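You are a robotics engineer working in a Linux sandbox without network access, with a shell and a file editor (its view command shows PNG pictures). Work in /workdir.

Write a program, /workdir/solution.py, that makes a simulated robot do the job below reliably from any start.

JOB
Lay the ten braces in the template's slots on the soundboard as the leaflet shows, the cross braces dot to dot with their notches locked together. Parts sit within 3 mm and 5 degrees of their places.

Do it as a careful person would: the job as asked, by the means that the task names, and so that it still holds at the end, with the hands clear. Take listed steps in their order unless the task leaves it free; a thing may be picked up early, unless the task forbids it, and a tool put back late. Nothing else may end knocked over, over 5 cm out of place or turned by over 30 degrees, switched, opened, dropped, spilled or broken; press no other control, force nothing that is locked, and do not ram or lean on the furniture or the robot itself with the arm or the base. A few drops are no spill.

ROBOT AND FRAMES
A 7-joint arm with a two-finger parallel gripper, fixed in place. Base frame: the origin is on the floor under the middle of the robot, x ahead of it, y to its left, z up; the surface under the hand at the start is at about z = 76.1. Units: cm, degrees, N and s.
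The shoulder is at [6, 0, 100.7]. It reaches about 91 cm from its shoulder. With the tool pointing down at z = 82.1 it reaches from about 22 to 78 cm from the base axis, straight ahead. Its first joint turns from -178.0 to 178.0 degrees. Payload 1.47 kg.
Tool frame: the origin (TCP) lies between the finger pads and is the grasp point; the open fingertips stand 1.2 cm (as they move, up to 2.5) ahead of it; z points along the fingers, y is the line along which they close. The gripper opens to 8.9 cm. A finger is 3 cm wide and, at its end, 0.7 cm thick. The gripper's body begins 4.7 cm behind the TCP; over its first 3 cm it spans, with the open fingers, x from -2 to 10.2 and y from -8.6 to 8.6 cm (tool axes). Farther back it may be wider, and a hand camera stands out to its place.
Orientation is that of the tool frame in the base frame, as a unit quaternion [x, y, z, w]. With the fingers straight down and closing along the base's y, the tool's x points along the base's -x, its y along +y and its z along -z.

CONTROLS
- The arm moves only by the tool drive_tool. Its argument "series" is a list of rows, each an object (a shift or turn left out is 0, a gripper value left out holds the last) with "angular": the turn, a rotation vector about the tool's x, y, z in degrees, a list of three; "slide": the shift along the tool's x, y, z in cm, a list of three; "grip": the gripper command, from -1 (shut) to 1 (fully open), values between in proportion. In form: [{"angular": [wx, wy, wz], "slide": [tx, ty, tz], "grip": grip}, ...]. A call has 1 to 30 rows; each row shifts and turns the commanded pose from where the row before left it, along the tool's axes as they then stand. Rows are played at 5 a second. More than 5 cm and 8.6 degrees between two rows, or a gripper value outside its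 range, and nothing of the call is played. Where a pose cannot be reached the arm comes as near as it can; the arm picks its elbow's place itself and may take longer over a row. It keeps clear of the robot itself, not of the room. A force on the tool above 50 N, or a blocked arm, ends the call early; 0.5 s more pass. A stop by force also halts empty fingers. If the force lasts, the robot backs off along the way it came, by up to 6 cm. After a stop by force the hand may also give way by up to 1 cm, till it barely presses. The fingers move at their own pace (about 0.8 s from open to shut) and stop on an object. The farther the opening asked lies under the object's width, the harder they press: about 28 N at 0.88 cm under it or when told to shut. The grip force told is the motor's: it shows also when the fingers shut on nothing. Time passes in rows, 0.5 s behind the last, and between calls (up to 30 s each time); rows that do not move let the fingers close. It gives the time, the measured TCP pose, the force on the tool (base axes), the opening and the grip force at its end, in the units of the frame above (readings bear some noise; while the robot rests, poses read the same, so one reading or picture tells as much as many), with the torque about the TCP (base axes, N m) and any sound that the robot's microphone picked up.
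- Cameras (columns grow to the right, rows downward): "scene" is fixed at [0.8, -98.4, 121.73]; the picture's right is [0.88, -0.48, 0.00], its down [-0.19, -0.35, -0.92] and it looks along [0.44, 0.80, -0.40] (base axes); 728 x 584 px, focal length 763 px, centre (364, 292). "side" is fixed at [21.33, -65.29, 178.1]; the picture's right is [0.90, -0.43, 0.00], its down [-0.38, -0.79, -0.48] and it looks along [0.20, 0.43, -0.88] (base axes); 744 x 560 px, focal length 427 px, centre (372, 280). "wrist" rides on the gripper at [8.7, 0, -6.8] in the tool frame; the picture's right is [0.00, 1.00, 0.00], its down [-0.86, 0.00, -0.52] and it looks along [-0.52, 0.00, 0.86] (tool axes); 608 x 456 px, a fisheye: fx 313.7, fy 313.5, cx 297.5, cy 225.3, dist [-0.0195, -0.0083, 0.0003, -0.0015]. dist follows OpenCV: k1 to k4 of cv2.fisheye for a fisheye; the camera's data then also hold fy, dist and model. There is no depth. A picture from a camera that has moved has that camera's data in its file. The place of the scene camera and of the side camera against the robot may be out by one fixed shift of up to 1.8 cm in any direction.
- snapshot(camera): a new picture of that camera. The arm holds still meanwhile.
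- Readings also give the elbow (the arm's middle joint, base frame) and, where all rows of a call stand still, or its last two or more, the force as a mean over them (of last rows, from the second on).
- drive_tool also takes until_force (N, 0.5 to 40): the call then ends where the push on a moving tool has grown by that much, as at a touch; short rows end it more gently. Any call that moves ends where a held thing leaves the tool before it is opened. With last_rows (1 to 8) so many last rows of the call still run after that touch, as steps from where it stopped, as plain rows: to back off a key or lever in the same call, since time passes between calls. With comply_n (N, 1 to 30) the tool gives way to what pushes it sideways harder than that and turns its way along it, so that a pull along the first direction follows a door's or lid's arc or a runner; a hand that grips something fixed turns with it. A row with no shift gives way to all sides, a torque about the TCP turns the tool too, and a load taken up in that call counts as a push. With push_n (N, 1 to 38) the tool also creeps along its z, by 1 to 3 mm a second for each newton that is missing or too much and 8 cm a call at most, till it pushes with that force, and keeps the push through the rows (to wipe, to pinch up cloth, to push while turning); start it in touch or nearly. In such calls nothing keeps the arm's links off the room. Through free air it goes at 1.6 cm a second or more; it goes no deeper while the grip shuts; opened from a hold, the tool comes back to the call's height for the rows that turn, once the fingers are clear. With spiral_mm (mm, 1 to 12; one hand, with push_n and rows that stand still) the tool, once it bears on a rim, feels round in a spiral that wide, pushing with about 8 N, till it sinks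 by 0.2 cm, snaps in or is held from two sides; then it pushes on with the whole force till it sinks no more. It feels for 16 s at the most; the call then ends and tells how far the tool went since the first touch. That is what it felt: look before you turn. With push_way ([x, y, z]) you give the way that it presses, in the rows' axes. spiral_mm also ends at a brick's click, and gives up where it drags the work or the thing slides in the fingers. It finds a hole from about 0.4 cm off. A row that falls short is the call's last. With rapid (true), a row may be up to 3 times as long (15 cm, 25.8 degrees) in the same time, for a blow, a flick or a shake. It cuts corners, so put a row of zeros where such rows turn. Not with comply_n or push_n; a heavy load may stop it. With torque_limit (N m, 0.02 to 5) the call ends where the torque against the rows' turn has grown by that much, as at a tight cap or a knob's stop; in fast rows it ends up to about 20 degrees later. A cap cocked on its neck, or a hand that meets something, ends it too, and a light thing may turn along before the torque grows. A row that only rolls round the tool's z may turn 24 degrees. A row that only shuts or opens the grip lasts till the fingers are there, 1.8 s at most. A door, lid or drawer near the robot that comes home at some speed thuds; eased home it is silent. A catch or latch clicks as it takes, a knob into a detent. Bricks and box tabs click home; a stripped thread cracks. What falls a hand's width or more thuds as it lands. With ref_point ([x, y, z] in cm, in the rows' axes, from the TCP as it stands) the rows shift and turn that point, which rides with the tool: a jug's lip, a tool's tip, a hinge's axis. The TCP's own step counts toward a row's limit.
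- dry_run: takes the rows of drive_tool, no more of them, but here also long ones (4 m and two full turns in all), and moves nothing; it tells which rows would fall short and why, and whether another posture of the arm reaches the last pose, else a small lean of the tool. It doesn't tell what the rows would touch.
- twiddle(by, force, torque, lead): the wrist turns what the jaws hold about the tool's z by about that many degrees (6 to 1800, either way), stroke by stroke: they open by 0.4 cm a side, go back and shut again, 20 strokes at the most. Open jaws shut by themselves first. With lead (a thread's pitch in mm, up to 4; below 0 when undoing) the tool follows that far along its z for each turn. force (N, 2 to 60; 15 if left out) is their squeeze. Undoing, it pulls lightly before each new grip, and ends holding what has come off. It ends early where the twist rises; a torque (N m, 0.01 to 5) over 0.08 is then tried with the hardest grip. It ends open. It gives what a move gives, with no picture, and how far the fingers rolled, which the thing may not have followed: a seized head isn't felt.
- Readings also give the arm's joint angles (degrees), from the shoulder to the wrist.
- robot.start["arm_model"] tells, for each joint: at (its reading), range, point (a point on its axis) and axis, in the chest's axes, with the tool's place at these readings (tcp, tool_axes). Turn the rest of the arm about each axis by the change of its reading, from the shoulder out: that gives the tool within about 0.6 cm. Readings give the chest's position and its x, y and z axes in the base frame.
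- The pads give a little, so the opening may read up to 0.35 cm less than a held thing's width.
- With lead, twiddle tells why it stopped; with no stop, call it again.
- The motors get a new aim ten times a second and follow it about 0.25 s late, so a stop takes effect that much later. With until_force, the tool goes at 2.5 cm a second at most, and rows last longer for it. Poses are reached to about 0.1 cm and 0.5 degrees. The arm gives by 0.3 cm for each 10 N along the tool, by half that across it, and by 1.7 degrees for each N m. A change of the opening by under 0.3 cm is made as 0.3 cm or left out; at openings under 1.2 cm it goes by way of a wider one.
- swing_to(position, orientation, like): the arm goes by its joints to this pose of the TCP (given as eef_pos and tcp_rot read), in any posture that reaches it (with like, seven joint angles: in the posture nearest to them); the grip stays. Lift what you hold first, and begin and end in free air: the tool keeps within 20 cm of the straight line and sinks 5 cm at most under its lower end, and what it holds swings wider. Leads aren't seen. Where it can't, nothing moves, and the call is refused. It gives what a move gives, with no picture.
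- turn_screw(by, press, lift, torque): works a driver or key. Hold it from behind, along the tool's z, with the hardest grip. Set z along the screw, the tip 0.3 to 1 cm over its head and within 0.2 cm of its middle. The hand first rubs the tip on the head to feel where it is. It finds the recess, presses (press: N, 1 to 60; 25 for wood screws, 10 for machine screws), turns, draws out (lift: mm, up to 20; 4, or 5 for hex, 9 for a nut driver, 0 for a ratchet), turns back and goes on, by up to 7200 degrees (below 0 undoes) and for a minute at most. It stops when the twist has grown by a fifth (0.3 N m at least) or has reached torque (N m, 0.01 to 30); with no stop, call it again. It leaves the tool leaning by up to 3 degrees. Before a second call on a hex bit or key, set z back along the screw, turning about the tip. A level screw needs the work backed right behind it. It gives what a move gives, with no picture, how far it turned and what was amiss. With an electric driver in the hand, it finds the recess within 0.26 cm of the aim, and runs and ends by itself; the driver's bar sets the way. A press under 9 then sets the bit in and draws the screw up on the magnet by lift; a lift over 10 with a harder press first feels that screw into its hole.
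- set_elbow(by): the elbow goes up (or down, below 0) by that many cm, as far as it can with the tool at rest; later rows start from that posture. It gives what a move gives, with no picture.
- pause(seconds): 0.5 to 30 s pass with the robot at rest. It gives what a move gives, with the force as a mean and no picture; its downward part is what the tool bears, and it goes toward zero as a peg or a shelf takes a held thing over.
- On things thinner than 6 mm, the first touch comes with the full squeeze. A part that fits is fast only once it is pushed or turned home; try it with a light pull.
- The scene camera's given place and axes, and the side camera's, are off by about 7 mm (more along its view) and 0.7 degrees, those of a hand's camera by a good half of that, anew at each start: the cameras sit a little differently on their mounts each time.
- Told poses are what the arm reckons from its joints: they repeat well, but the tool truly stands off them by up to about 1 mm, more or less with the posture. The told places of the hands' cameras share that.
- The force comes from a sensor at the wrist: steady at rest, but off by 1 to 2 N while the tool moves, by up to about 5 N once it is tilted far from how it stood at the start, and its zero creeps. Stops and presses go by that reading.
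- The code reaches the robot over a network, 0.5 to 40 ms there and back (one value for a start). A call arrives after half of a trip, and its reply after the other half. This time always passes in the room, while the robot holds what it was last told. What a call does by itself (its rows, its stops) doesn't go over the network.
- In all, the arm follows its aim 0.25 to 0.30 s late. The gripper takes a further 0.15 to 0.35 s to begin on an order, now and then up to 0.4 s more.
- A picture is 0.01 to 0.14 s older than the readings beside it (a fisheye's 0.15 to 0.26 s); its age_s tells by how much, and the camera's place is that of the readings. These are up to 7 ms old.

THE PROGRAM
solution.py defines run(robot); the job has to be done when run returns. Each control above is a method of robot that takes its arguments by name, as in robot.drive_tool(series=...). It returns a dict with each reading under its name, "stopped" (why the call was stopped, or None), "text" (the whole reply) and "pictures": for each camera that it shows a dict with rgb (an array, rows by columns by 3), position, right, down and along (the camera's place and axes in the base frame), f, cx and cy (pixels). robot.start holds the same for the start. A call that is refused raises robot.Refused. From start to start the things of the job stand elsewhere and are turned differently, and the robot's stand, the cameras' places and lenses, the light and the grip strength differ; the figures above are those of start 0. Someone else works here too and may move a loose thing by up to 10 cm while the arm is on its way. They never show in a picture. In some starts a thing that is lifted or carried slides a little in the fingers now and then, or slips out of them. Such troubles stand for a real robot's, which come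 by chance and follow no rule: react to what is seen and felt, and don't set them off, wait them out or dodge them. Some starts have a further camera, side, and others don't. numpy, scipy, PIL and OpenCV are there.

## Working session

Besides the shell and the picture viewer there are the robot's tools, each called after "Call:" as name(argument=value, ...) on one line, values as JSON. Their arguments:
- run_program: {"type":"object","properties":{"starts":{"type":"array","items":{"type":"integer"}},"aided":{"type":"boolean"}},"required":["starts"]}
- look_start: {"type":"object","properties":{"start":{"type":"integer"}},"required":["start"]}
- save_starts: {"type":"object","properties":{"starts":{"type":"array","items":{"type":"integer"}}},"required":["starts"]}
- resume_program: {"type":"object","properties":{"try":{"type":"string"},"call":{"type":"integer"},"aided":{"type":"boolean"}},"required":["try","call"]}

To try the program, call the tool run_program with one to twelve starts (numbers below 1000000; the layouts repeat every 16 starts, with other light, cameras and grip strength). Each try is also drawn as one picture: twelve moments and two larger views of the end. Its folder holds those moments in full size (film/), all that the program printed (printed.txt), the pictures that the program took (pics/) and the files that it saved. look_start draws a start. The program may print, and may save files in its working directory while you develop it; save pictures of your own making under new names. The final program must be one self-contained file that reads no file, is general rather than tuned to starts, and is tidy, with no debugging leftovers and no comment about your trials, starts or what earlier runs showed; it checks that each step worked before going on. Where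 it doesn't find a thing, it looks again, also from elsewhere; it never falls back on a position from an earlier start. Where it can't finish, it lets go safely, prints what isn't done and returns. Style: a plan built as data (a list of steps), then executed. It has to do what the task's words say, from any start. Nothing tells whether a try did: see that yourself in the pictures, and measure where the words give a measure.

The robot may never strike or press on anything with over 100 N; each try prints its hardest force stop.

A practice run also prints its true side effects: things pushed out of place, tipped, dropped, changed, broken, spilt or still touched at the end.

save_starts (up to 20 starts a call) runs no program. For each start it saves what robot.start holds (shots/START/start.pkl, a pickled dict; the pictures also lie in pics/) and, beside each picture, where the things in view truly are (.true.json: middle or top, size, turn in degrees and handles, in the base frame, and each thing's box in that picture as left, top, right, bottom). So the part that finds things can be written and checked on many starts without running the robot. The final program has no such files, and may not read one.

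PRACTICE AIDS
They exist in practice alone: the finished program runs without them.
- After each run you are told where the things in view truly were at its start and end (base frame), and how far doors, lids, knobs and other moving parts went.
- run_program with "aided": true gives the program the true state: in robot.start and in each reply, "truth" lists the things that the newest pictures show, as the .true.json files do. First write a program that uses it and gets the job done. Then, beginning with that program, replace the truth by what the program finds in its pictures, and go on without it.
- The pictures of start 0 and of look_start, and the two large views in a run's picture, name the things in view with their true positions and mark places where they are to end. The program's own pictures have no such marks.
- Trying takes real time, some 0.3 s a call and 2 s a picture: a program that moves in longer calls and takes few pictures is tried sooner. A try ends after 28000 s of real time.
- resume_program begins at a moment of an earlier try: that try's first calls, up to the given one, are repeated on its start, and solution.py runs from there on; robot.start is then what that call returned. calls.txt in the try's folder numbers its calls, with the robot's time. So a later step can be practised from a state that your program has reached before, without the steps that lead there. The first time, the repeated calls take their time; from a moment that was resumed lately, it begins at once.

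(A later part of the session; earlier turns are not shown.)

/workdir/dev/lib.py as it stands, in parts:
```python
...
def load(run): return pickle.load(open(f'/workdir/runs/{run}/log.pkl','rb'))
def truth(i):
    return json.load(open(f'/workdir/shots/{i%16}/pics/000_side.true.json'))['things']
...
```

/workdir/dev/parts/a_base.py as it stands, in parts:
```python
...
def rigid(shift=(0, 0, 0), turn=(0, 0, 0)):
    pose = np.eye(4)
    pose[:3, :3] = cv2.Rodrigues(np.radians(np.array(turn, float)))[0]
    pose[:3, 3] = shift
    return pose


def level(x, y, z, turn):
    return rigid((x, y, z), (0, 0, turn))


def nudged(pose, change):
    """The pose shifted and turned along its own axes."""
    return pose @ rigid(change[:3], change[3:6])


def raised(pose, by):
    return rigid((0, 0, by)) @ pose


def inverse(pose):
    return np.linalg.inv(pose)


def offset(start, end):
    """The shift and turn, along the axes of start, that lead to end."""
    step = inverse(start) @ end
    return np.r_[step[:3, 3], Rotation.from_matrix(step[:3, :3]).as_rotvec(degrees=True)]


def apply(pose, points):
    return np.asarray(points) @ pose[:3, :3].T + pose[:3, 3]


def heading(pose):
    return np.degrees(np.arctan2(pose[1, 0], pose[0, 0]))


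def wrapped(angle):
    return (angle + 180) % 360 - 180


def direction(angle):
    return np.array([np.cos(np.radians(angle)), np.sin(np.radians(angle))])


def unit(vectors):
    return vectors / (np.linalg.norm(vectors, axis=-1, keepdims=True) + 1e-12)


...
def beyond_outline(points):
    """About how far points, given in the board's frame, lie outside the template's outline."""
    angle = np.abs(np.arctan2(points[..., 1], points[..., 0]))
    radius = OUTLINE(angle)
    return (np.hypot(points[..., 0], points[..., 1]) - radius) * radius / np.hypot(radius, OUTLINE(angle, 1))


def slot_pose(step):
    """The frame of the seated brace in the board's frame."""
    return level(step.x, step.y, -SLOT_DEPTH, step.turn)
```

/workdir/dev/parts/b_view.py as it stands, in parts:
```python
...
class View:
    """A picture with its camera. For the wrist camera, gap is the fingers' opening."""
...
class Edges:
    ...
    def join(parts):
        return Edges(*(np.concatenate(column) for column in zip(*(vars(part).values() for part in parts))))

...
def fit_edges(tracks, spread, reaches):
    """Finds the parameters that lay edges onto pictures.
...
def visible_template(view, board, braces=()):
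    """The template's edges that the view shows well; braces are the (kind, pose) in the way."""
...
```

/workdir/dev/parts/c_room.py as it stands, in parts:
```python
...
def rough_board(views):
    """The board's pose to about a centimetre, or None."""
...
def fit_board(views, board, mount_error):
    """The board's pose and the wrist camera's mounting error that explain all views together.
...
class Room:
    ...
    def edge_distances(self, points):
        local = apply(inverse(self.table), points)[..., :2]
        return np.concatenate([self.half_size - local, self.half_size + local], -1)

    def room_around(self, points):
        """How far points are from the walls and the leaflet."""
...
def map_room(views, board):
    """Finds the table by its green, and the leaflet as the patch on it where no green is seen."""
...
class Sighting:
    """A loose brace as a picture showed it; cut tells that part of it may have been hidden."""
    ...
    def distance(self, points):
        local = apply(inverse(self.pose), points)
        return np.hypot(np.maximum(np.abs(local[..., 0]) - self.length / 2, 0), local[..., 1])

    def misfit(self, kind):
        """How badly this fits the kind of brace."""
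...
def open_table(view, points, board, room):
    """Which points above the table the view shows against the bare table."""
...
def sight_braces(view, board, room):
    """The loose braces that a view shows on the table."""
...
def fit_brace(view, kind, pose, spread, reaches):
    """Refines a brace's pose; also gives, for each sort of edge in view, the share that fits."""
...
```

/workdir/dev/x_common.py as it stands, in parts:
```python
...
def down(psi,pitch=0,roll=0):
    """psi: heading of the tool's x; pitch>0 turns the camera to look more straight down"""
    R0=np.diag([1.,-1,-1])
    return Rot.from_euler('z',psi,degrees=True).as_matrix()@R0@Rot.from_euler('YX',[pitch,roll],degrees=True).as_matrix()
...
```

```bash
cd /workdir; cat > dev/parts/d_arm.py <<'E'
# ---------------------------------------------------------------- the arm

STILL = [{}, {}]
DOWN = np.diag([1.0, -1, -1, 1])


class Trouble(Exception):
    """A step did not work out."""


class Slipped(Trouble):
    """The brace has left the fingers."""


def tool_down(turn=0.0, pitch=0.0, roll=0.0):
    """Fingers down, the camera's side toward turn; a pitch above 0 makes the camera look more steeply down."""
    return level(0, 0, 0, turn) @ DOWN @ rigid(turn=(0, pitch, 0)) @ rigid(turn=(roll, 0, 0))


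def hand_spheres(gap):
    """Spheres (x, y, z, radius) in the tool's frame that cover the hand."""
    knuckle = np.interp(gap, [0, FULL_GAP], [4.6, 7.0])
    pairs = [(0, gap / 2 + 0.2, 1.0, 1.7), (0, knuckle, -4.6, 2.0), (0, 3.0, -7.5, 3.4), (0, 2.6, -12, 3.9)]
    singles = [(9.4, 0, -8.0, 2.3), (6, 0, -10.5, 1.5), (-3.5, 0, -9.5, 3.0),
               (0, 0, -16, 4.8), (0, 0, -21, 4.9), (0, 0, -25, 5.0)]
    return np.array(pairs + [(x, -y, z, radius) for x, y, z, radius in pairs] + singles)


class Arm:
    """Moves the arm and keeps its last readings and the pose it was last told to take."""

    def __init__(self, robot):
        self.robot, self.reading = robot, robot.start
        model, chest = robot.start["arm_model"], robot.start["chest position"]
        self.rest = np.array(model["at"])
        self.limits = np.array(model["range"])
        self.points = np.array(model["point"]) + chest
        self.axes = unit(np.array(model["axis"]))
        self.rest_tool = rigid(np.add(model["tcp"], chest),
                               Rotation.from_matrix(np.array(model["tool_axes"]).T).as_rotvec(degrees=True))
        self.base = self.points[0, :2]
        self.aim = self.pose

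    @property
    def pose(self):
        return rigid(self.reading["eef_pos"], Rotation.from_quat(self.reading["tcp_rot"]).as_rotvec(degrees=True))

    @property
    def gap(self):
        return self.reading["finger_gap"]

    @property
    def joints(self):
        return np.array(self.reading["joint angles"])

    def bearing(self, point):
        return np.degrees(np.arctan2(point[1] - self.base[1], point[0] - self.base[0]))

    def forward(self, joints):
        """The tool's pose, and a point on and the direction of each joint's axis."""
        link, points, axes = np.eye(4), [], []
        for point, axis, angle in zip(self.points, self.axes, joints - self.rest):
            points.append(apply(link, point))
            axes.append(link[:3, :3] @ axis)
            turn = rigid(turn=axis * angle)
            turn[:3, 3] = point - apply(turn, point)
            link = link @ turn
        return link @ self.rest_tool, np.array(points), np.array(axes)

    def posture(self, pose):
        """The joint angles, elbow up, that reach the pose with some room to spare, or None."""
        bearing = self.bearing(pose[:3, 3])
        joints = np.array([bearing, 15, 0, 110, 0, 55, wrapped(bearing - heading(pose))])
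        free = [0, 1, 3, 4, 5, 6]
        for _ in range(25):
            tool, points, axes = self.forward(joints)
            miss = np.r_[pose[:3, 3] - tool[:3, 3], 30 * cv2.Rodrigues(pose[:3, :3] @ tool[:3, :3].T)[0].ravel()]
            if np.abs(miss).max() < 1e-3:
                joints[6] = wrapped(joints[6])
                inside = np.all((joints > self.limits[:, 0] + 3) & (joints < self.limits[:, 1] - 3))
                easy = joints[3] > 32 and abs(joints[4]) < 100 and joints[5] > 12 and abs(joints[6]) < 169
                return joints if inside and easy else None
            jacobian = np.c_[np.cross(axes, tool[:3, 3] - points), 30 * axes][free].T
            step = np.degrees(np.linalg.solve(jacobian.T @ jacobian + 0.01 * np.eye(6), jacobian.T @ miss))
            joints[free] += step / max(1, np.abs(step).max() / 25)
        return None

    def spheres(self, joints, gap):
        """Spheres in the base frame that cover the hand and the forearm."""
        tool, points, _ = self.forward(joints)
        hand = hand_spheres(gap)
        forearm = np.linspace(points[3], points[5], 6) - (0, 0, 2)
        return np.r_[apply(tool, hand[:, :3]), forearm], np.r_[hand[:, 3], np.full(6, 7.0)]

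    def note(self, reading):
        self.reading = reading
        return reading["stopped"]

    def swing(self, pose, joints):
        """Goes by the joints; gives why the move was stopped, if it was."""
        target = {"position": pose[:3, 3].tolist(), "orientation": Rotation.from_matrix(pose[:3, :3]).as_quat().tolist()}
        for posture in ({"like": joints.tolist()}, {}):
            try:
                stopped = self.note(self.robot.swing_to(**target, **posture))
            except self.robot.Refused:
                continue
            self.aim = self.pose if stopped else pose
            return stopped
        return self.move(pose)

    def move(self, *poses, step=2.0, force=None):
        """Goes along straight lines through the poses; gives why the move was stopped, if it was."""
        path = [self.aim]
        for pose in poses:
            start, change = path[-1], offset(path[-1], pose)
            count = int(max(np.linalg.norm(change[:3]) / step, np.linalg.norm(change[3:]) / 7)) + 1
            path += [nudged(start, change * (k + 1) / count) for k in range(count)]
        limit = {"until_force": force} if force else {}
        for first in range(0, len(path) - 1, 28):
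            part = path[first:first + 29]
            changes = [offset(start, end) for start, end in zip(part, part[1:])]
            rows = [{"slide": change[:3].tolist(), "angular": change[3:].tolist()} for change in changes]
            stopped = self.note(self.robot.drive_tool(series=rows + STILL, **limit))
            self.aim = part[-1]
            if stopped:
                way = unit(part[-1][:3, 3] - part[0][:3, 3])
                self.aim = rigid(way * (way @ (self.pose[:3, 3] - part[-1][:3, 3]))) @ part[-1]
            if np.any(np.abs(offset(self.aim, self.pose)) > (0.3, 0.3, 0.3, 1.2, 1.2, 1.2)):
                self.aim = self.pose
                return stopped or "fell short"
            if stopped:
                return stopped
        return None

    def set_gap(self, gap):
        self.note(self.robot.drive_tool(series=[{"grip": float(np.clip(2 * gap / FULL_GAP - 1, -1, 1))}]))


E
cat > /tmp/v.py <<'E'
exec(open('/workdir/dev/lib.py').read())
class R: pass
boards=pickle.load(open('/workdir/dev/boards.pkl','rb'))
for i in range(16):
    r=R(); r.start=pickle.load(open(f'/workdir/shots/{i}/start.pkl','rb')); arm=Arm(r); b=boards[i].copy(); b[2,3]=76.6
    out=[]
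    for t in truth(i):
        if t['name']=='leaflet': continue
        k=[k for k in KINDS if k.name==t['name']][0]; p=level(*t['centre'][:2],74,t['yaw'])
        ok=[f for f in (0,180) if all(arm.posture(p@rigid((0,0,3.12+h))@tool_down(f)) is not None for h in (0,6))]
        rr=np.linalg.norm(p[:2,3]-arm.base)
        if not ok or (k.dot and 0 not in ok): out.append((k.name[:9],ok,round(rr,1),round(wrapped(t['yaw']-arm.bearing(p[:3,3])))))
    sl=[]
    for st in PLAN:
        q=[arm.posture(b@slot_pose(st)@rigid((0,0,3.12))@tool_down(f)) for f in (0,180)]
        sl.append('/'.join('-' if j is None else f'{j[6]:.0f}' for j in q))
    print(i,len(truth(i)),out,'\n     ',sl)
t0=time.time(); 
for _ in range(50): arm.posture(p@rigid((0,0,3.12))@tool_down(0))
print((time.time()-t0)/50)
E
python3 /tmp/v.py | sed 's/np.float64//g'
```

```text
0 11 [('narrow tr', [], (73.0), 53)] 
      ['39/-141', '129/-51', '-7/-', '-2/-', '-20/160', '-14/166', '-168/12', '-164/16', '151/-29', '146/-34']
1 10 [('finger br', [], (76.0), -9)] 
      ['51/-129', '140/-40', '-1/-', '2/-', '-7/-', '-1/-', '-159/21', '-156/24', '167/-13', '162/-18']
2 10 [('finger br', [], (74.5), -138), ('finger br', [], (72.2), 47)] 
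      ['29/-151', '121/-59', '-16/164', '-11/169', '-31/149', '-27/153', '-/4', '-/9', '144/-36', '140/-40']
3 11 [('long tone', [], (78.7), 54), ('finger br', [], (75.3), 158)] 
      ['53/-127', '142/-38', '3/-', '7/-', '-3/-', '3/-', '-157/23', '-154/26', '165/-15', '160/-20']
4 10 [('long tone', [], (72.1), -158), ('short ton', [], (78.4), -163), ('finger br', [], (76.7), -58)] 
      ['39/-141', '129/-51', '-12/168', '-9/-', '-21/159', '-16/164', '-/11', '-166/14', '156/-24', '152/-28']
5 11 [('short ton', [], (76.2), -71), ('narrow tr', [], (78.7), 142)] 
      ['30/-150', '121/-59', '-16/164', '-11/169', '-31/149', '-26/154', '-/5', '-/9', '145/-35', '141/-39']
6 10 [('long tone', [], (73.1), -163), ('wide tran', [], (78.9), -152)] 
      ['50/-130', '140/-40', '-3/-', '-0/-', '-8/-', '-3/-', '-160/20', '-157/23', '168/-12', '163/-17']
7 11 [] 
      ['54/-126', '143/-37', '5/-', '10/-', '-2/-', '6/-', '-157/23', '-153/27', '163/-16', '158/-22']
8 10 [] 
      ['29/-151', '121/-59', '-16/164', '-11/169', '-31/149', '-27/153', '-/5', '-/9', '145/-35', '140/-40']
9 10 [('narrow tr', [], (75.5), 23)] 
      ['51/-129', '140/-40', '-1/-', '2/-', '-6/-', '-1/-', '-159/21', '-156/24', '167/-13', '162/-18']
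10 11 [('finger br', [], (76.1), -166), ('finger br', [], (77.1), -26)] 
      ['31/-149', '123/-57', '-17/163', '-13/167', '-29/151', '-25/155', '-/5', '-/9', '148/-32', '144/-36']
11 10 [('blue-dott', [], (72.5), -72), ('wide tran', [], (74.3), -140), ('narrow tr', [], (73.6), 34)] 
      ['52/-128', '141/-39', '-1/-', '3/-', '-5/-', '-0/-', '-158/22', '-156/24', '167/-13', '163/-17']
12 10 [('short ton', [], (72.4), 43), ('narrow tr', [], (77.0), -43)] 
      ['39/-141', '129/-51', '-10/-', '-5/-', '-20/160', '-15/165', '-168/12', '-165/15', '153/-26', '149/-31']
13 11 [('narrow tr', [], (73.3), -140)] 
      ['45/-135', '135/-45', '-7/-', '-3/-', '-13/167', '-8/-', '-164/16', '-161/19', '161/-19', '157/-23']
14 11 [] 
      ['54/-126', '143/-37', '3/-', '7/-', '-3/-', '4/-', '-157/23', '-154/26', '166/-14', '160/-20']
15 10 [('narrow tr', [], (75.1), -33), ('finger br', [], (75.4), -110)] 
      ['37/-143', '128/-52', '-9/-', '-4/-', '-23/157', '-17/163', '-/10', '-166/14', '150/-30', '145/-35']
0.000886540412902832
```

```bash
cd /workdir; cat > dev/parts/e_job.py <<'E'
# ---------------------------------------------------------------- the job

TIP_OVER_FOOT = 0.65
CARRY_HEIGHT = 2.4
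TOUCH = 3.0


@dataclass
class Grasp:
    """A way to take a brace: the tool's pose, and how the brace then sits in the hand."""
    tool: np.ndarray
    in_hand: np.ndarray
    fit_to_lay: bool
    cost: float


def grasp_at(kind, brace, along, turn, pitch, roll):
    tilt = np.abs(np.sin(np.radians([pitch, roll])))
    in_hand_tip = (TIP_OVER_FOOT if abs(pitch) < 7 else 0.3) + FINGER_HALF_WIDTH * tilt[0]
    tip = in_hand_tip + kind.width / 2 * tilt[1] + (abs(pitch) >= 7) * tilt[1]
    hand = tool_down(turn, pitch) @ rigid((0, 0, -FINGER_TIP))
    tool = brace @ rigid((along, 0, tip), (roll, 0, 0)) @ hand
    in_hand = inverse(rigid((along, 0, tip - kind.width / 2 * tilt[1])) @ hand)
    mark = apply(inverse(CAMERA_IN_TOOL) @ in_hand, (DOT_AT if kind.dot else kind.length / 2, 0, 0.5))
    fit_to_lay = turn == 0 and abs(pitch) < 7 and -mark[1] / mark[2] < 0.76 and abs(along) < 3.1
    if kind is BLUE:
        fit_to_lay &= along < NOTCH_AT - 2.6
    best_along = {NARROW: 2.2, WIDE: 1.2, LONG_TONE: 0.6}.get(kind, 0)
    cost = 4 * (not fit_to_lay) + 0.3 * abs(along - best_along) + 0.1 * abs(pitch) + 0.08 * abs(roll)
    return Grasp(tool, in_hand, fit_to_lay, cost)


def approach_gap(kind):
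    return kind.width + 1.1


def backed_off(tool, by):
    return nudged(tool, (0, 0, -by, 0, 0, 0))


class Job:
    def __init__(self, robot):
        self.robot, self.arm = robot, Arm(robot)
        self.mount_error = np.zeros(6)
        self.board = self.room = None
        self.sightings = []
        self.seated = {}
        self.held = self.in_hand = None

    # ------------------------------------------------------------ moving

    def clearance(self, joints, gap):
        """The least room between the arm, with what it holds, and the walls or the leaflet."""
        if self.room is None:
            return np.inf
        centres, radii = self.arm.spheres(joints, gap)
        room = np.min(self.room.room_around(centres) - radii)
        if self.held:
            room = min(room, self.room.room_around(self.held_points(self.arm.forward(joints)[0])).min())
        return room

    def held_points(self, tool):
        return apply(tool @ self.in_hand, np.outer(np.linspace(-0.5, 0.5, 9), (self.held.length, 0, 0)))

    def headroom(self, joints):
        """How high the fingers, and what they hold, are over the tallest brace on the board."""
        tool = self.arm.forward(joints)[0]
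        lowest = self.held_points(tool) if self.held else apply(tool, [(0, 0, FINGER_TIP)])
        return lowest[:, 2].min() - (USUAL_TOP if self.board is None else self.board[2, 3]) - 1.2

    def route(self, goal):
        """Postures that lead to the goal clear of the room."""
        start, gap = self.arm.joints, self.arm.gap

        def margin(joints):
            return min(self.clearance(joints, gap), 2.5 * self.headroom(joints), 2.0)

        def least_margin(route):
            stops = [start, *route]
            return min(margin(joints) for first, second in zip(stops, stops[1:])
                       for joints in np.linspace(first, second, 3 + int(np.abs(second - first).max() / 5)))

        def routes():
            yield [goal]
            middle = self.arm.forward((start + goal) / 2)[0]
            for by in (2, 5):
                yield [self.arm.posture(raised(middle, by)), goal]
            height = max(self.arm.forward(joints)[0][2, 3] for joints in (start, goal))
            free = self.arm.bearing(self.board[:, 3]) if self.board is not None else start[0]
            for radius, by in product((44, 34), (2, 10)):
                folded = self.arm.posture(level(*(self.arm.base + (radius, 0)), height + by, 0) @ DOWN)
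                if folded is None:
                    continue
                first, last, *turning = (np.r_[bearing, folded[1:6], roll] for bearing, roll in (
                    (start[0], start[6]), (goal[0], goal[6]), (free, start[6]), (free, goal[6])))
                yield from ([(first + last) / 2, goal], [first, goal], [last, goal], [first, last, goal],
                            [turning[0], turning[1], goal], [first, *turning, last, goal])

        wanted, best = min(margin(start), margin(goal)) - 0.3, (-np.inf, None)
        for route in routes():
            if all(joints is not None for joints in route):
                best = max(best, (least_margin(route), route), key=lambda pair: pair[0])
                if best[0] >= wanted:
                    break
        if best[0] < min(wanted, 0):
            raise Trouble("no free way for the arm")
        return best[1]

    def check(self, stopped):
        if self.held and self.arm.gap < self.held.width - 0.3:
            self.held = None
            raise Slipped("it slipped out of the fingers")
        return stopped

    def move(self, *poses, **how):
        return self.check(self.arm.move(*poses, **how))

    def rise(self, height=CARRY_HEIGHT):
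        """Lifts the hand, and what it holds, to at least this height over the template."""
        missing = height - 1.2 - self.headroom(self.arm.joints)
        if missing > 0.3:
            up = raised(self.arm.aim, missing)
            self.move(up if self.arm.posture(up) is not None else backed_off(self.arm.aim, missing))

    def travel(self, pose):
        goal = self.arm.posture(pose)
        if goal is None:
            raise Trouble("out of reach")
        self.rise()
        for joints in self.route(goal):
            stopped = self.check(self.arm.swing(pose if joints is goal else self.arm.forward(joints)[0], joints))
            if stopped:
                raise Trouble(f"the arm was stopped on its way: {stopped}")
        self.check(self.arm.note(self.robot.pause(seconds=0.5)))

    # ------------------------------------------------------------ looking

    def look(self):
        return View(self.robot.snapshot(camera="wrist")["pictures"]["wrist"], self.arm.gap, self.mount_error)

    def look_at(self, point, distance):
        """A view of the point from a pose that is reachable and clear of the room, or None."""
        bearing, options = self.arm.bearing(point), []
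        for turn, pitch, roll in product((0, 45, -45, 90, -90), (30, 15, 45, 60, 0), (0, 20, -20)):
            tool = tool_down(bearing + turn, pitch, roll)
            tool[:3, 3] = point - apply(tool @ CAMERA_IN_TOOL, (0, 0, distance))
            joints = self.arm.posture(tool)
            if joints is not None and self.clearance(joints, FULL_GAP) > 3 and self.headroom(joints) > 3:
                options.append((abs(turn) / 6 + abs(pitch - 30) + abs(roll), len(options), tool))
        if not options:
            return None
        self.travel(min(options)[2])
        return self.look()

    def find_board(self):
        """Finds the board, and from several sides of it how the wrist camera sits on the hand."""
        pictures = self.robot.start["pictures"]
        views = [View(pictures["wrist"], self.arm.gap)]
        fixed = [View(picture) for name, picture in pictures.items() if name != "wrist"]
        self.arm.set_gap(FULL_GAP)

        def guesses():
            yield rough_board(views[:1])
            yield rough_board(views[:1] + fixed)
            for turn in (0, -40, 40, -80, 80):
                bearing = wrapped(self.arm.bearing(views[0].tool[:, 3]) + turn)
                self.travel(rigid((*(self.arm.base + 32 * direction(bearing)), USUAL_TOP + 32)) @ tool_down(bearing, 30))
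                yield rough_board([self.look()])

        for guess in guesses():
            if guess is None:
                continue
            bearing = self.arm.bearing(guess[:, 3])
            over = []
            for turn, pitch, height, inward in ((0, 28, 24, -1), (0, 0, 20, -4), (100, 12, 21, 2), (-100, 12, 21, 2)):
                self.travel(rigid((*(guess[:2, 3] - inward * direction(bearing)), USUAL_TOP + height))
                            @ tool_down(bearing + turn, pitch))
                over.append(self.look())
                if len(over) == 1:
                    guess = rough_board(over)
                    if guess is None:
                        break
                guess, self.mount_error, share = fit_board(over, guess, self.mount_error)
                trace("board", guess[:3, 3], heading(guess), self.mount_error, share)  # DEV
            if guess is not None and share > 0.55:
                self.board = guess
                for view in views + over:
                    view.pose = nudged(view.told, self.mount_error)
                return views + over
            self.mount_error = np.zeros(6)
        raise Trouble("the template was not found")

    def survey(self, views):
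        """Maps the table round the board and notes the braces on it."""
        for x, y in ((0, -16), (36, -6), (-36, -6)):
            self.room = map_room(views, self.board)
            for share in (1, 0.8, 0.6, 0.4):
                view = self.look_at(apply(self.board, (share * x, share * y, -BOARD_HEIGHT)), 42)
                if view:
                    views.append(view)
                    break
        self.room = map_room(views, self.board)
        trace("room", self.room.table[:3, 3], heading(self.room.table), self.room.half_size, self.room.open_side, self.room.leaflet is not None and (self.room.leaflet[:3, 3], heading(self.room.leaflet)))  # DEV
        for view in views:
            self.note_braces(view)

    def note_braces(self, view):
        """Brings the list of loose braces up to date with what the view shows."""
        fresh = sight_braces(view, self.board, self.room)
        kept = []
        for old in self.sightings:
            same = [new for new in fresh if old.distance(new.pose[:3, 3]) < 1 and new.distance(old.pose[:3, 3]) < 1.2
                    or (new.cut or old.cut) and min(old.distance(new.pose[:3, 3]), new.distance(old.pose[:3, 3])) < 0.8]
            body = apply(old.pose, np.outer(np.linspace(-0.4, 0.4, 9), (old.length, 0, 0)) + (0, 0, 1.2))
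            if not same:
                if open_table(view, body, self.board, self.room).mean() < 0.8:
                    kept.append(old)
            elif all(new.cut or new.quality < old.quality and np.abs(offset(old.pose, new.pose)[:2]).max() < 1
                     for new in same) and old.quality > max(new.quality for new in same):
                fresh = [new for new in fresh if new not in same]
                kept.append(old)
            else:
                for new in same:
                    new.ruled_out |= old.ruled_out
        self.sightings = kept + fresh
        trace("sightings", " ".join(f"({s.pose[0, 3]:.1f},{s.pose[1, 3]:.1f},{heading(s.pose):.0f} L{s.length:.1f}{s.dot[:1]}{'c' * s.cut})" for s in self.sightings))  # DEV

    def search(self, kind):
        """Looks over the table, nearest places first, till a brace of this kind shows."""
        self.arm.set_gap(FULL_GAP)
        x, y = (np.linspace(12 - half, half - 12, 1 + int(half / 13)) for half in self.room.half_size)
        places = [apply(self.room.table, (*place, 0)) for place in product(x, y)]
        places = [place for place in places if np.linalg.norm(place[:2] - self.arm.base) < 88]
        for sighting in self.sightings:
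            sighting.ruled_out.discard(kind)
        while places:
            places.sort(key=lambda place: -np.linalg.norm(place - self.arm.pose[:3, 3]))
            view = self.look_at(places.pop(), 34)
            if view:
                self.note_braces(view)
                if any(sighting.misfit(kind) < 1.2 for sighting in self.sightings):
                    return

    # ------------------------------------------------------------ taking a brace

    def finger_room(self, kind, tool, own):
        """How much room the opened fingers have from the board and the other braces."""
        across = approach_gap(kind) / 2 + 0.9
        points = apply(tool, [(x, y, FINGER_TIP - 1) for x in (-1.5, 0, 1.5) for y in (-across, across)])
        rooms = [other.distance(points).min() - 0.6 for other in self.sightings if other is not own]
        if tool[2, 3] < self.board[2, 3] + FINGER_TIP:
            rooms.append(beyond_outline(apply(inverse(self.board), points)).min() - RIM)
        return min(rooms, default=np.inf)

    def plan_grasp(self, kind, brace, own=None, tilts=(0, 6, -6, 12, -12, 18, -18, 23, -23)):
        flat = kind.length / 2 - kind.taper
        alongs = [along for along in (0, 0.6, 1.2, 2.2, 3, 4.5, 6, 7.5) if along <= flat - 0.6]
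        alongs += [-along for along in alongs if along]
        if kind is RED:
            alongs = [along for along in alongs if abs(along - NOTCH_AT) > 1.5]
        sides = [(brace, 0), (brace, 180) if kind.dot else (brace @ level(0, 0, 0, 180), 0)]
        grasps = [grasp_at(kind, pose, along, turn, pitch, roll)
                  for (pose, turn), along, pitch, roll in product(sides, alongs, tilts, tilts)
                  if abs(roll) <= 18 and np.hypot(pitch, roll) < 26]
        best = None
        for grasp in sorted(grasps, key=lambda grasp: grasp.cost):
            if best and grasp.cost >= best.cost:
                break
            postures = [self.arm.posture(grasp.tool)]
            if postures[0] is None:
                continue
            postures.append(self.arm.posture(backed_off(grasp.tool, 10)))
            if postures[1] is None:
                continue
            room = min(self.clearance(joints, approach_gap(kind)) for joints in postures)
            fingers = self.finger_room(kind, grasp.tool, own)
            grasp.cost += (2 * max(0, 2 - room) + 6 * max(0, 0.6 - fingers) + 20 * (room < 0.3 or fingers < 0)
                           + 0.05 * max(0, abs(postures[0][6]) - 135) + 0.002 * abs(postures[0][6]))
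            if best is None or grasp.cost < best.cost:
                best = grasp
        return best

    def measure_standing(self, view, kind, guess):
        """The pose of a brace of this kind that stands near the guess, or None."""
        pose, shares = fit_brace(view, kind, guess, (1, 1, 0.02, 0.01, 0.01, 5), (12, 7, 4, 2, 2))
        trace("standing", kind.name, pose[:3, 3], round(heading(pose), 2), shares)  # DEV
        marks = [shares[tag] for tag in ("end", "dot") if tag in shares]
        return pose if shares["side"] > 0.7 and marks and max(marks) > 0.7 else None

    def measure_held(self, view):
        """Notes how the brace now sits in the hand."""
        pose, shares = fit_brace(view, self.held, view.tool @ self.in_hand, (0.3, 0.1, 0.02, 0.01, 0.05, 0.5), (5, 3, 2, 2))
        free, free_shares = fit_brace(view, self.held, view.tool @ self.in_hand, (0.5, 0.1, 0.4, 0.01, 3, 0.5), (10, 6, 3, 2, 2))
        trace("held", offset(view.tool @ self.in_hand, pose), shares, "free", offset(view.tool @ self.in_hand, free), free_shares)  # DEV
        if min(shares.get(tag, 1) for tag in ("side", "end", "dot")) < 0.6:
            pose = free
        self.in_hand = inverse(view.tool) @ pose

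    def take(self, kind, sighting):
        """Picks up the sighted brace; gives the grasp, or None if it is not as expected."""
        grasp = self.plan_grasp(kind, sighting.pose, sighting)
        if grasp is None:
            sighting.ruled_out.add(kind)
            return None
        self.travel(backed_off(grasp.tool, 10))
        self.arm.set_gap(approach_gap(kind) + 1.5)
        view = self.look()
        brace = self.measure_standing(view, kind, sighting.pose)
        if brace is None:
            sighting.ruled_out.add(kind)
            self.note_braces(view)
            return None
        sighting.pose, sighting.length, sighting.cut = brace, kind.length, False
        grasp = self.plan_grasp(kind, brace, sighting)
        if grasp is None or grasp.cost > 20:
            raise Trouble("there is no room for the hand")
        trace("grasp", round(grasp.cost, 2), grasp.fit_to_lay, offset(DOWN, grasp.in_hand), offset(grasp.tool @ grasp.in_hand, brace)[3:], self.arm.posture(grasp.tool))  # DEV
        if np.abs(offset(self.arm.aim, grasp.tool)[3:]).max() > 15:
            self.travel(backed_off(grasp.tool, 10))
        self.arm.set_gap(approach_gap(kind))
        if self.move(backed_off(grasp.tool, 6), backed_off(grasp.tool, 2.5)):
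            raise Trouble("the hand did not get to the brace")
        view = self.look()
        again = self.measure_standing(view, kind, brace)
        if again is None or np.abs(offset(brace, again)).max() > 3:
            self.move(backed_off(grasp.tool, 10))
            self.note_braces(self.look())
            return None
        tool = again @ inverse(brace) @ grasp.tool
        if self.move(backed_off(tool, 2), tool, step=0.4, force=5):
            self.move(backed_off(tool, 10))
            raise Trouble("the fingers met something")
        self.arm.set_gap(0)
        trace("closed", self.arm.gap, offset(tool, self.arm.pose), self.arm.reading["ft_force"])  # DEV
        if abs(self.arm.gap - kind.width) > 0.12:
            self.arm.set_gap(approach_gap(kind))
            self.move(backed_off(tool, 10))
            sighting.ruled_out.add(kind)
            self.note_braces(self.look())
            return None
        error = offset(tool, self.arm.pose)
        self.held = kind
        self.in_hand = inverse(rigid((error[0], 0, error[2]))) @ grasp.in_hand
        self.sightings.remove(sighting)
        self.measure_held(self.look())
        self.move(backed_off(tool, 1), step=0.5)
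        self.rise()
        return grasp

    def let_go(self):
        kind, self.held = self.held, None
        self.arm.set_gap(max(1.35, kind.width + 0.6))
        self.move(backed_off(self.arm.aim, 1.5), step=0.5)

    def set_down(self):
        """Stands the held brace on a free place of the table where it is easy to take."""
        kind, here = self.held, self.arm.pose @ self.in_hand
        body = np.outer(np.linspace(-0.5, 0.5, 3 + int(kind.length)), (kind.length, 0, 0))
        span = np.arange(-48, 49, 3)
        places = sorted(product(span, span, (0, 30, -30, 60, -60, 90, -90, 135, -135)),
                        key=lambda place: np.hypot(*place[:2]) + abs(place[2]) / 6)
        for x, y, turn in places:
            brace = level(here[0, 3] + x, here[1, 3] + y, self.room.table[2, 3], heading(here) + turn)
            points = apply(brace, body)
            if (not 28 < np.linalg.norm(brace[:2, 3] - self.arm.base) < 68
                    or self.room.edge_distances(points).min() < 4 or self.room.room_around(points).min() < 4
                    or beyond_outline(apply(inverse(self.board), points)).min() < RIM + 3
                    or any(other.distance(points).min() < 3.5 for other in self.sightings)):
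                continue
            tool = brace @ inverse(self.in_hand)
            postures = [self.arm.posture(raised(tool, by)) for by in (0, BOARD_HEIGHT + CARRY_HEIGHT)]
            if any(joints is None or self.clearance(joints, 2) < 1.5 for joints in postures):
                continue
            grasp = self.plan_grasp(kind, brace, tilts=(0,))
            if grasp and grasp.cost < 1.5:
                break
        else:
            raise Trouble("there is no free place on the table")
        trace("set down", brace[:3, 3], heading(brace))  # DEV
        self.travel(raised(tool, BOARD_HEIGHT + CARRY_HEIGHT))
        self.measure_held(self.look())
        tool = brace @ inverse(self.in_hand)
        self.move(raised(tool, 1.2))
        self.move(raised(tool, -0.5), step=0.12, force=TOUCH)
        self.sightings.append(Sighting(brace, kind.length, kind.dot, False, 1.0))
        self.let_go()

    def fetch(self, kind):
        """Ends with a brace of this kind in the hand, held so that it can be laid."""
        searches = 0
        for _ in range(12):
            here = self.arm.pose[:3, 3]
            sighting = min(self.sightings, default=None,
                           key=lambda seen: max(seen.misfit(kind), 0.6) + 0.002 * seen.distance(here))
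            if sighting is None or sighting.misfit(kind) > 3:
                searches += 1
                if searches > 2:
                    break
                self.search(kind)
                continue
            grasp = self.take(kind, sighting)
            if grasp and grasp.fit_to_lay:
                return
            if grasp:
                self.set_down()
        raise Trouble("it was not found standing on the table")

    # ------------------------------------------------------------ laying a brace

    def braces_on_board(self, board):
        return [(step.kind, board @ pose) for step, pose in self.seated.items()]

    def board_as_seen(self, views, others=()):
        """The board's pose as the last of these views, all taken close together, has it."""
        def track(index, view):
            braces = self.braces_on_board(self.board) + list(others)
            if self.held:
                braces.append((self.held, view.tool @ self.in_hand))

            def place(values):
                slack = values[6 + 6 * index:12 + 6 * index] if view is not views[-1] else np.zeros(6)
                return view.pose @ inverse(nudged(view.pose, slack)) @ nudged(self.board, values)
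            return view, visible_template(view, self.board, braces), place

        spread = [0.12] * 3 + [0.15] * 3 + ([0.015] * 3 + [0.04] * 3) * (len(views) - 1)
        values, miss = fit_edges([track(index, view) for index, view in enumerate(views)], spread, (5, 3, 2, 1.5))
        trace("board seen", values[:6], len(miss), round(np.mean(miss < 1), 2))  # DEV
        return nudged(self.board, values)

    def seat_of(self, step):
        """Where the brace is to end, in the board's frame; the blue one goes by the red one's notch."""
        seat = slot_pose(step)
        if step.kind is BLUE:
            notch = apply(inverse(seat) @ self.seated[PLAN[0]], (NOTCH_AT, 0, 0))
            seat = seat @ rigid((np.clip(notch[0] - NOTCH_AT, -0.07, 0.07), np.clip(notch[1] / 2, -0.05, 0.05), 0))
        return seat

    def choose_seat(self, step):
        """The seat with the hand turned the easier way, and an offset beside it from which to look."""
        options = []
        asides = [(-5, 0)] if step.kind is FINGER else [(0, 2.2), (0, -2.2)]
        for turn, aside in product([0] if step.kind.dot else [0, 180], asides):
            seat = self.seat_of(step) @ level(0, 0, 0, turn)
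            beside = rigid((*aside, SLOT_DEPTH + CARRY_HEIGHT))
            postures = [self.arm.posture(self.board @ pose @ inverse(self.in_hand)) for pose in (seat, seat @ beside)]
            if all(joints is not None for joints in postures):
                room = min(self.clearance(joints, 2) for joints in postures)
                options.append((max(0, 2 - room) + abs(postures[0][6]) / 180, len(options), seat, beside))
        if not options:
            raise Trouble("its slot is out of reach")
        return min(options)[2:]

    def lay(self, step):
        kind = step.kind
        seat, beside = self.choose_seat(step)
        entry = kind.height / 2 if kind is BLUE else SLOT_DEPTH
        self.travel(self.board @ seat @ beside @ inverse(self.in_hand))
        first = self.look()
        self.measure_held(first)
        board = self.board_as_seen([first])

        def over(height):
            return raised(board @ seat, height) @ inverse(self.in_hand)

        self.move(over(SLOT_DEPTH + CARRY_HEIGHT), over(entry + 1.2))
        for attempt in range(6):
            hover = entry + (1.1 if kind is BLUE else 0.4)
            self.move(over(hover))
            view = self.look()
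            self.measure_held(view)
            board = self.board_as_seen([first, view])
            error = offset(board @ seat, view.tool @ self.in_hand)
            trace("hover error", error, "ends", round(error[1] + np.radians(error[5]) * kind.length / 2, 3), round(error[1] - np.radians(error[5]) * kind.length / 2, 3), "resid", offset(self.arm.aim, view.tool))  # DEV
            if abs(error[0]) > 0.1 or abs(error[1]) > 0.1:
                continue
            self.move(raised(self.arm.aim, -error[2] - 0.3), step=0.1, force=TOUCH)
            error = offset(board @ seat, self.arm.pose @ self.in_hand)
            trace("DOWN", kind.name, attempt, error, self.arm.reading["ft_force"], self.arm.reading["wrist_torque"])  # DEV
            if error[2] < 0.2:
                break
            self.move(nudged(raised(self.arm.aim, 0.8), (0, 0, 0, 0, 0, 0)), nudged(over(hover + 0.5), (0.4, 0.4, 0, 0, 0, 1.5)))
        else:
            raise Trouble("it did not go into its slot")
        self.let_go()
        self.move(backed_off(self.arm.aim, 3.5))
        view = self.look()
        board = self.board_as_seen([view], [(kind, board @ seat)])
        pose, shares = fit_brace(view, kind, board @ seat, (0.3, 0.3, 0.03, 0.01, 0.05, 1), (5, 3, 2, 2))
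        trace("seated", offset(board @ slot_pose(step), pose), shares)  # DEV
        self.seated[step] = inverse(board) @ pose

    def do(self, step):
        for _ in range(3):
            try:
                self.fetch(step.kind)
                self.lay(step)
                return
            except Trouble as trouble:
                print(f"{step.kind.name}: {trouble}")
                if self.held:
                    self.set_down()


def run(robot):
    job = Job(robot)
    job.survey(job.find_board())
    for step in PLAN:
        trace("=====", step.kind.name, job.arm.reading["time_s"])  # DEV
        job.do(step)
    job.rise(12)
E
cat > dev/harness.py <<'E'

# ---- development harness
import pickle as _pickle, sys as _sys, time as _time, traceback as _tb
np.set_printoptions(suppress=True, linewidth=250, precision=3)
_TRACE = open("trace.txt", "w")
def _fmt(a):
    if isinstance(a, dict): return "{" + " ".join(f"{k}:{v:.2f}" for k, v in sorted(a.items())) + "}"
    return str(a)
class _Rec:
    def __init__(s, robot):
        s._r = robot; s.start = robot.start; s.Refused = robot.Refused; s.log = [("start", {}, robot.start)]; s.pics = 0
    def __getattr__(s, name):
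        def call(**k):
            try: r = getattr(s._r, name)(**k)
            except s.Refused as e:
                s.log.append((name, k, str(e))); trace("REFUSED", name, e); raise
            s.log.append((name, k, r))
            if name == "snapshot": s.pics += 1
            if r.get("stopped") and "as much as was asked" not in r["stopped"]: trace("STOPPED", name, r["stopped"])
            for line in r.get("text", "").splitlines():
                if any(w in line for w in ("thud", "click", "sound", "heard", "short")): trace("TEXT", line)
            return r
        return call
_REC = None
def trace(*a):
    print(f"[{len(_REC.log) - 1}|{_REC.pics}]", *map(_fmt, a), file=_TRACE, flush=True)
_run = run
def run(robot):
    global _REC
    _REC = _Rec(robot); t0 = _time.time()
    try: _run(_REC)
    except Exception: trace(_tb.format_exc()); raise
    finally:
        trace("END real", round(_time.time() - t0), "cpu", round(_time.process_time()))
        _pickle.dump(_REC.log, open("log.pkl", "wb"))
E
cat > dev/build.sh <<'E'
#!/bin/bash
cd /workdir
if [ "$1" = final ]; then cat dev/parts/*.py | grep -v '# DEV$' > solution.py; else cat dev/parts/*.py dev/harness.py > solution.py; fi
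python3 -m py_compile solution.py && wc -l solution.py
E
chmod +x dev/build.sh; dev/build.sh; cat >> dev/lib.py <<'E'
def trace(*a): print(*a)
E
```

```text
1306 solution.py
```

Call:
run_program(starts=[0], aided=true)

```text
start 0: the program ran to its end; ended at 928 s after 716 calls; force stops 0; side effects: none; picture: runs/010_start0/film.png
truly, at the start (base frame, cm): red-dotted cross brace middle [46.1, 29.1, 74.8], turned -7.0 degrees; blue-dotted cross brace middle [37.8, 22.1, 74.8], turned 10.0 degrees; long tone bar middle [45.5, 45.5, 74.7], turned 54.0 degrees; short tone bar middle [57.5, -46.6, 74.7], turned -170.0 degrees; wide transverse brace middle [35.1, -35.6, 74.8], turned -7.0 degrees; narrow transverse brace middle [70.9, -33.5, 74.7], turned 26.0 degrees; finger brace middle [40.3, -56.9, 74.7], turned 50.0 degrees; finger brace middle [25.9, -41.3, 74.7], turned 145.0 degrees; finger brace middle [39.9, -50.9, 74.7], turned 95.0 degrees; finger brace middle [30.3, -30.3, 74.7], turned -36.0 degrees; leaflet middle [75.8, 1.8, 87.3], turned -77.0 degrees
truly, at the end (base frame, cm): red-dotted cross brace middle [39.2, -4.2, 76.9], turned -45.0 degrees; blue-dotted cross brace middle [43.8, -4.3, 76.9], turned -135.0 degrees; long tone bar middle [48.3, 32.6, 74.7], turned 42.0 degrees; short tone bar middle [38.0, 11.9, 76.8], turned -157.0 degrees; wide transverse brace middle [41.6, -20.2, 76.9], turned 0.0 degrees; narrow transverse brace middle [41.5, -24.4, 76.8], turned -180.0 degrees; finger brace middle [40.3, -56.9, 74.7], turned 50.0 degrees; finger brace middle [25.9, -41.3, 74.7], turned 145.0 degrees; finger brace middle [59.1, -12.5, 74.7], turned -16.0 degrees; finger brace middle [33.5, -3.0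, 76.8], turned 15.0 degrees; leaflet middle [75.8, 1.8, 87.3], turned -77.0 degrees
long tone bar: it slipped out of the fingers
long tone bar: it was not found standing on the table
long tone bar: it was not found standing on the table
finger brace: it did not go into its slot
finger brace: it did not go into its slot
finger brace: it did not go into its slot
finger brace: it did not go into its slot
finger brace: it did not go into its slot
finger brace: it did not go into its slot
finger brace: it did not go into its slot
finger brace: it did not go into its slot
finger brace: it did not go into its slot
```

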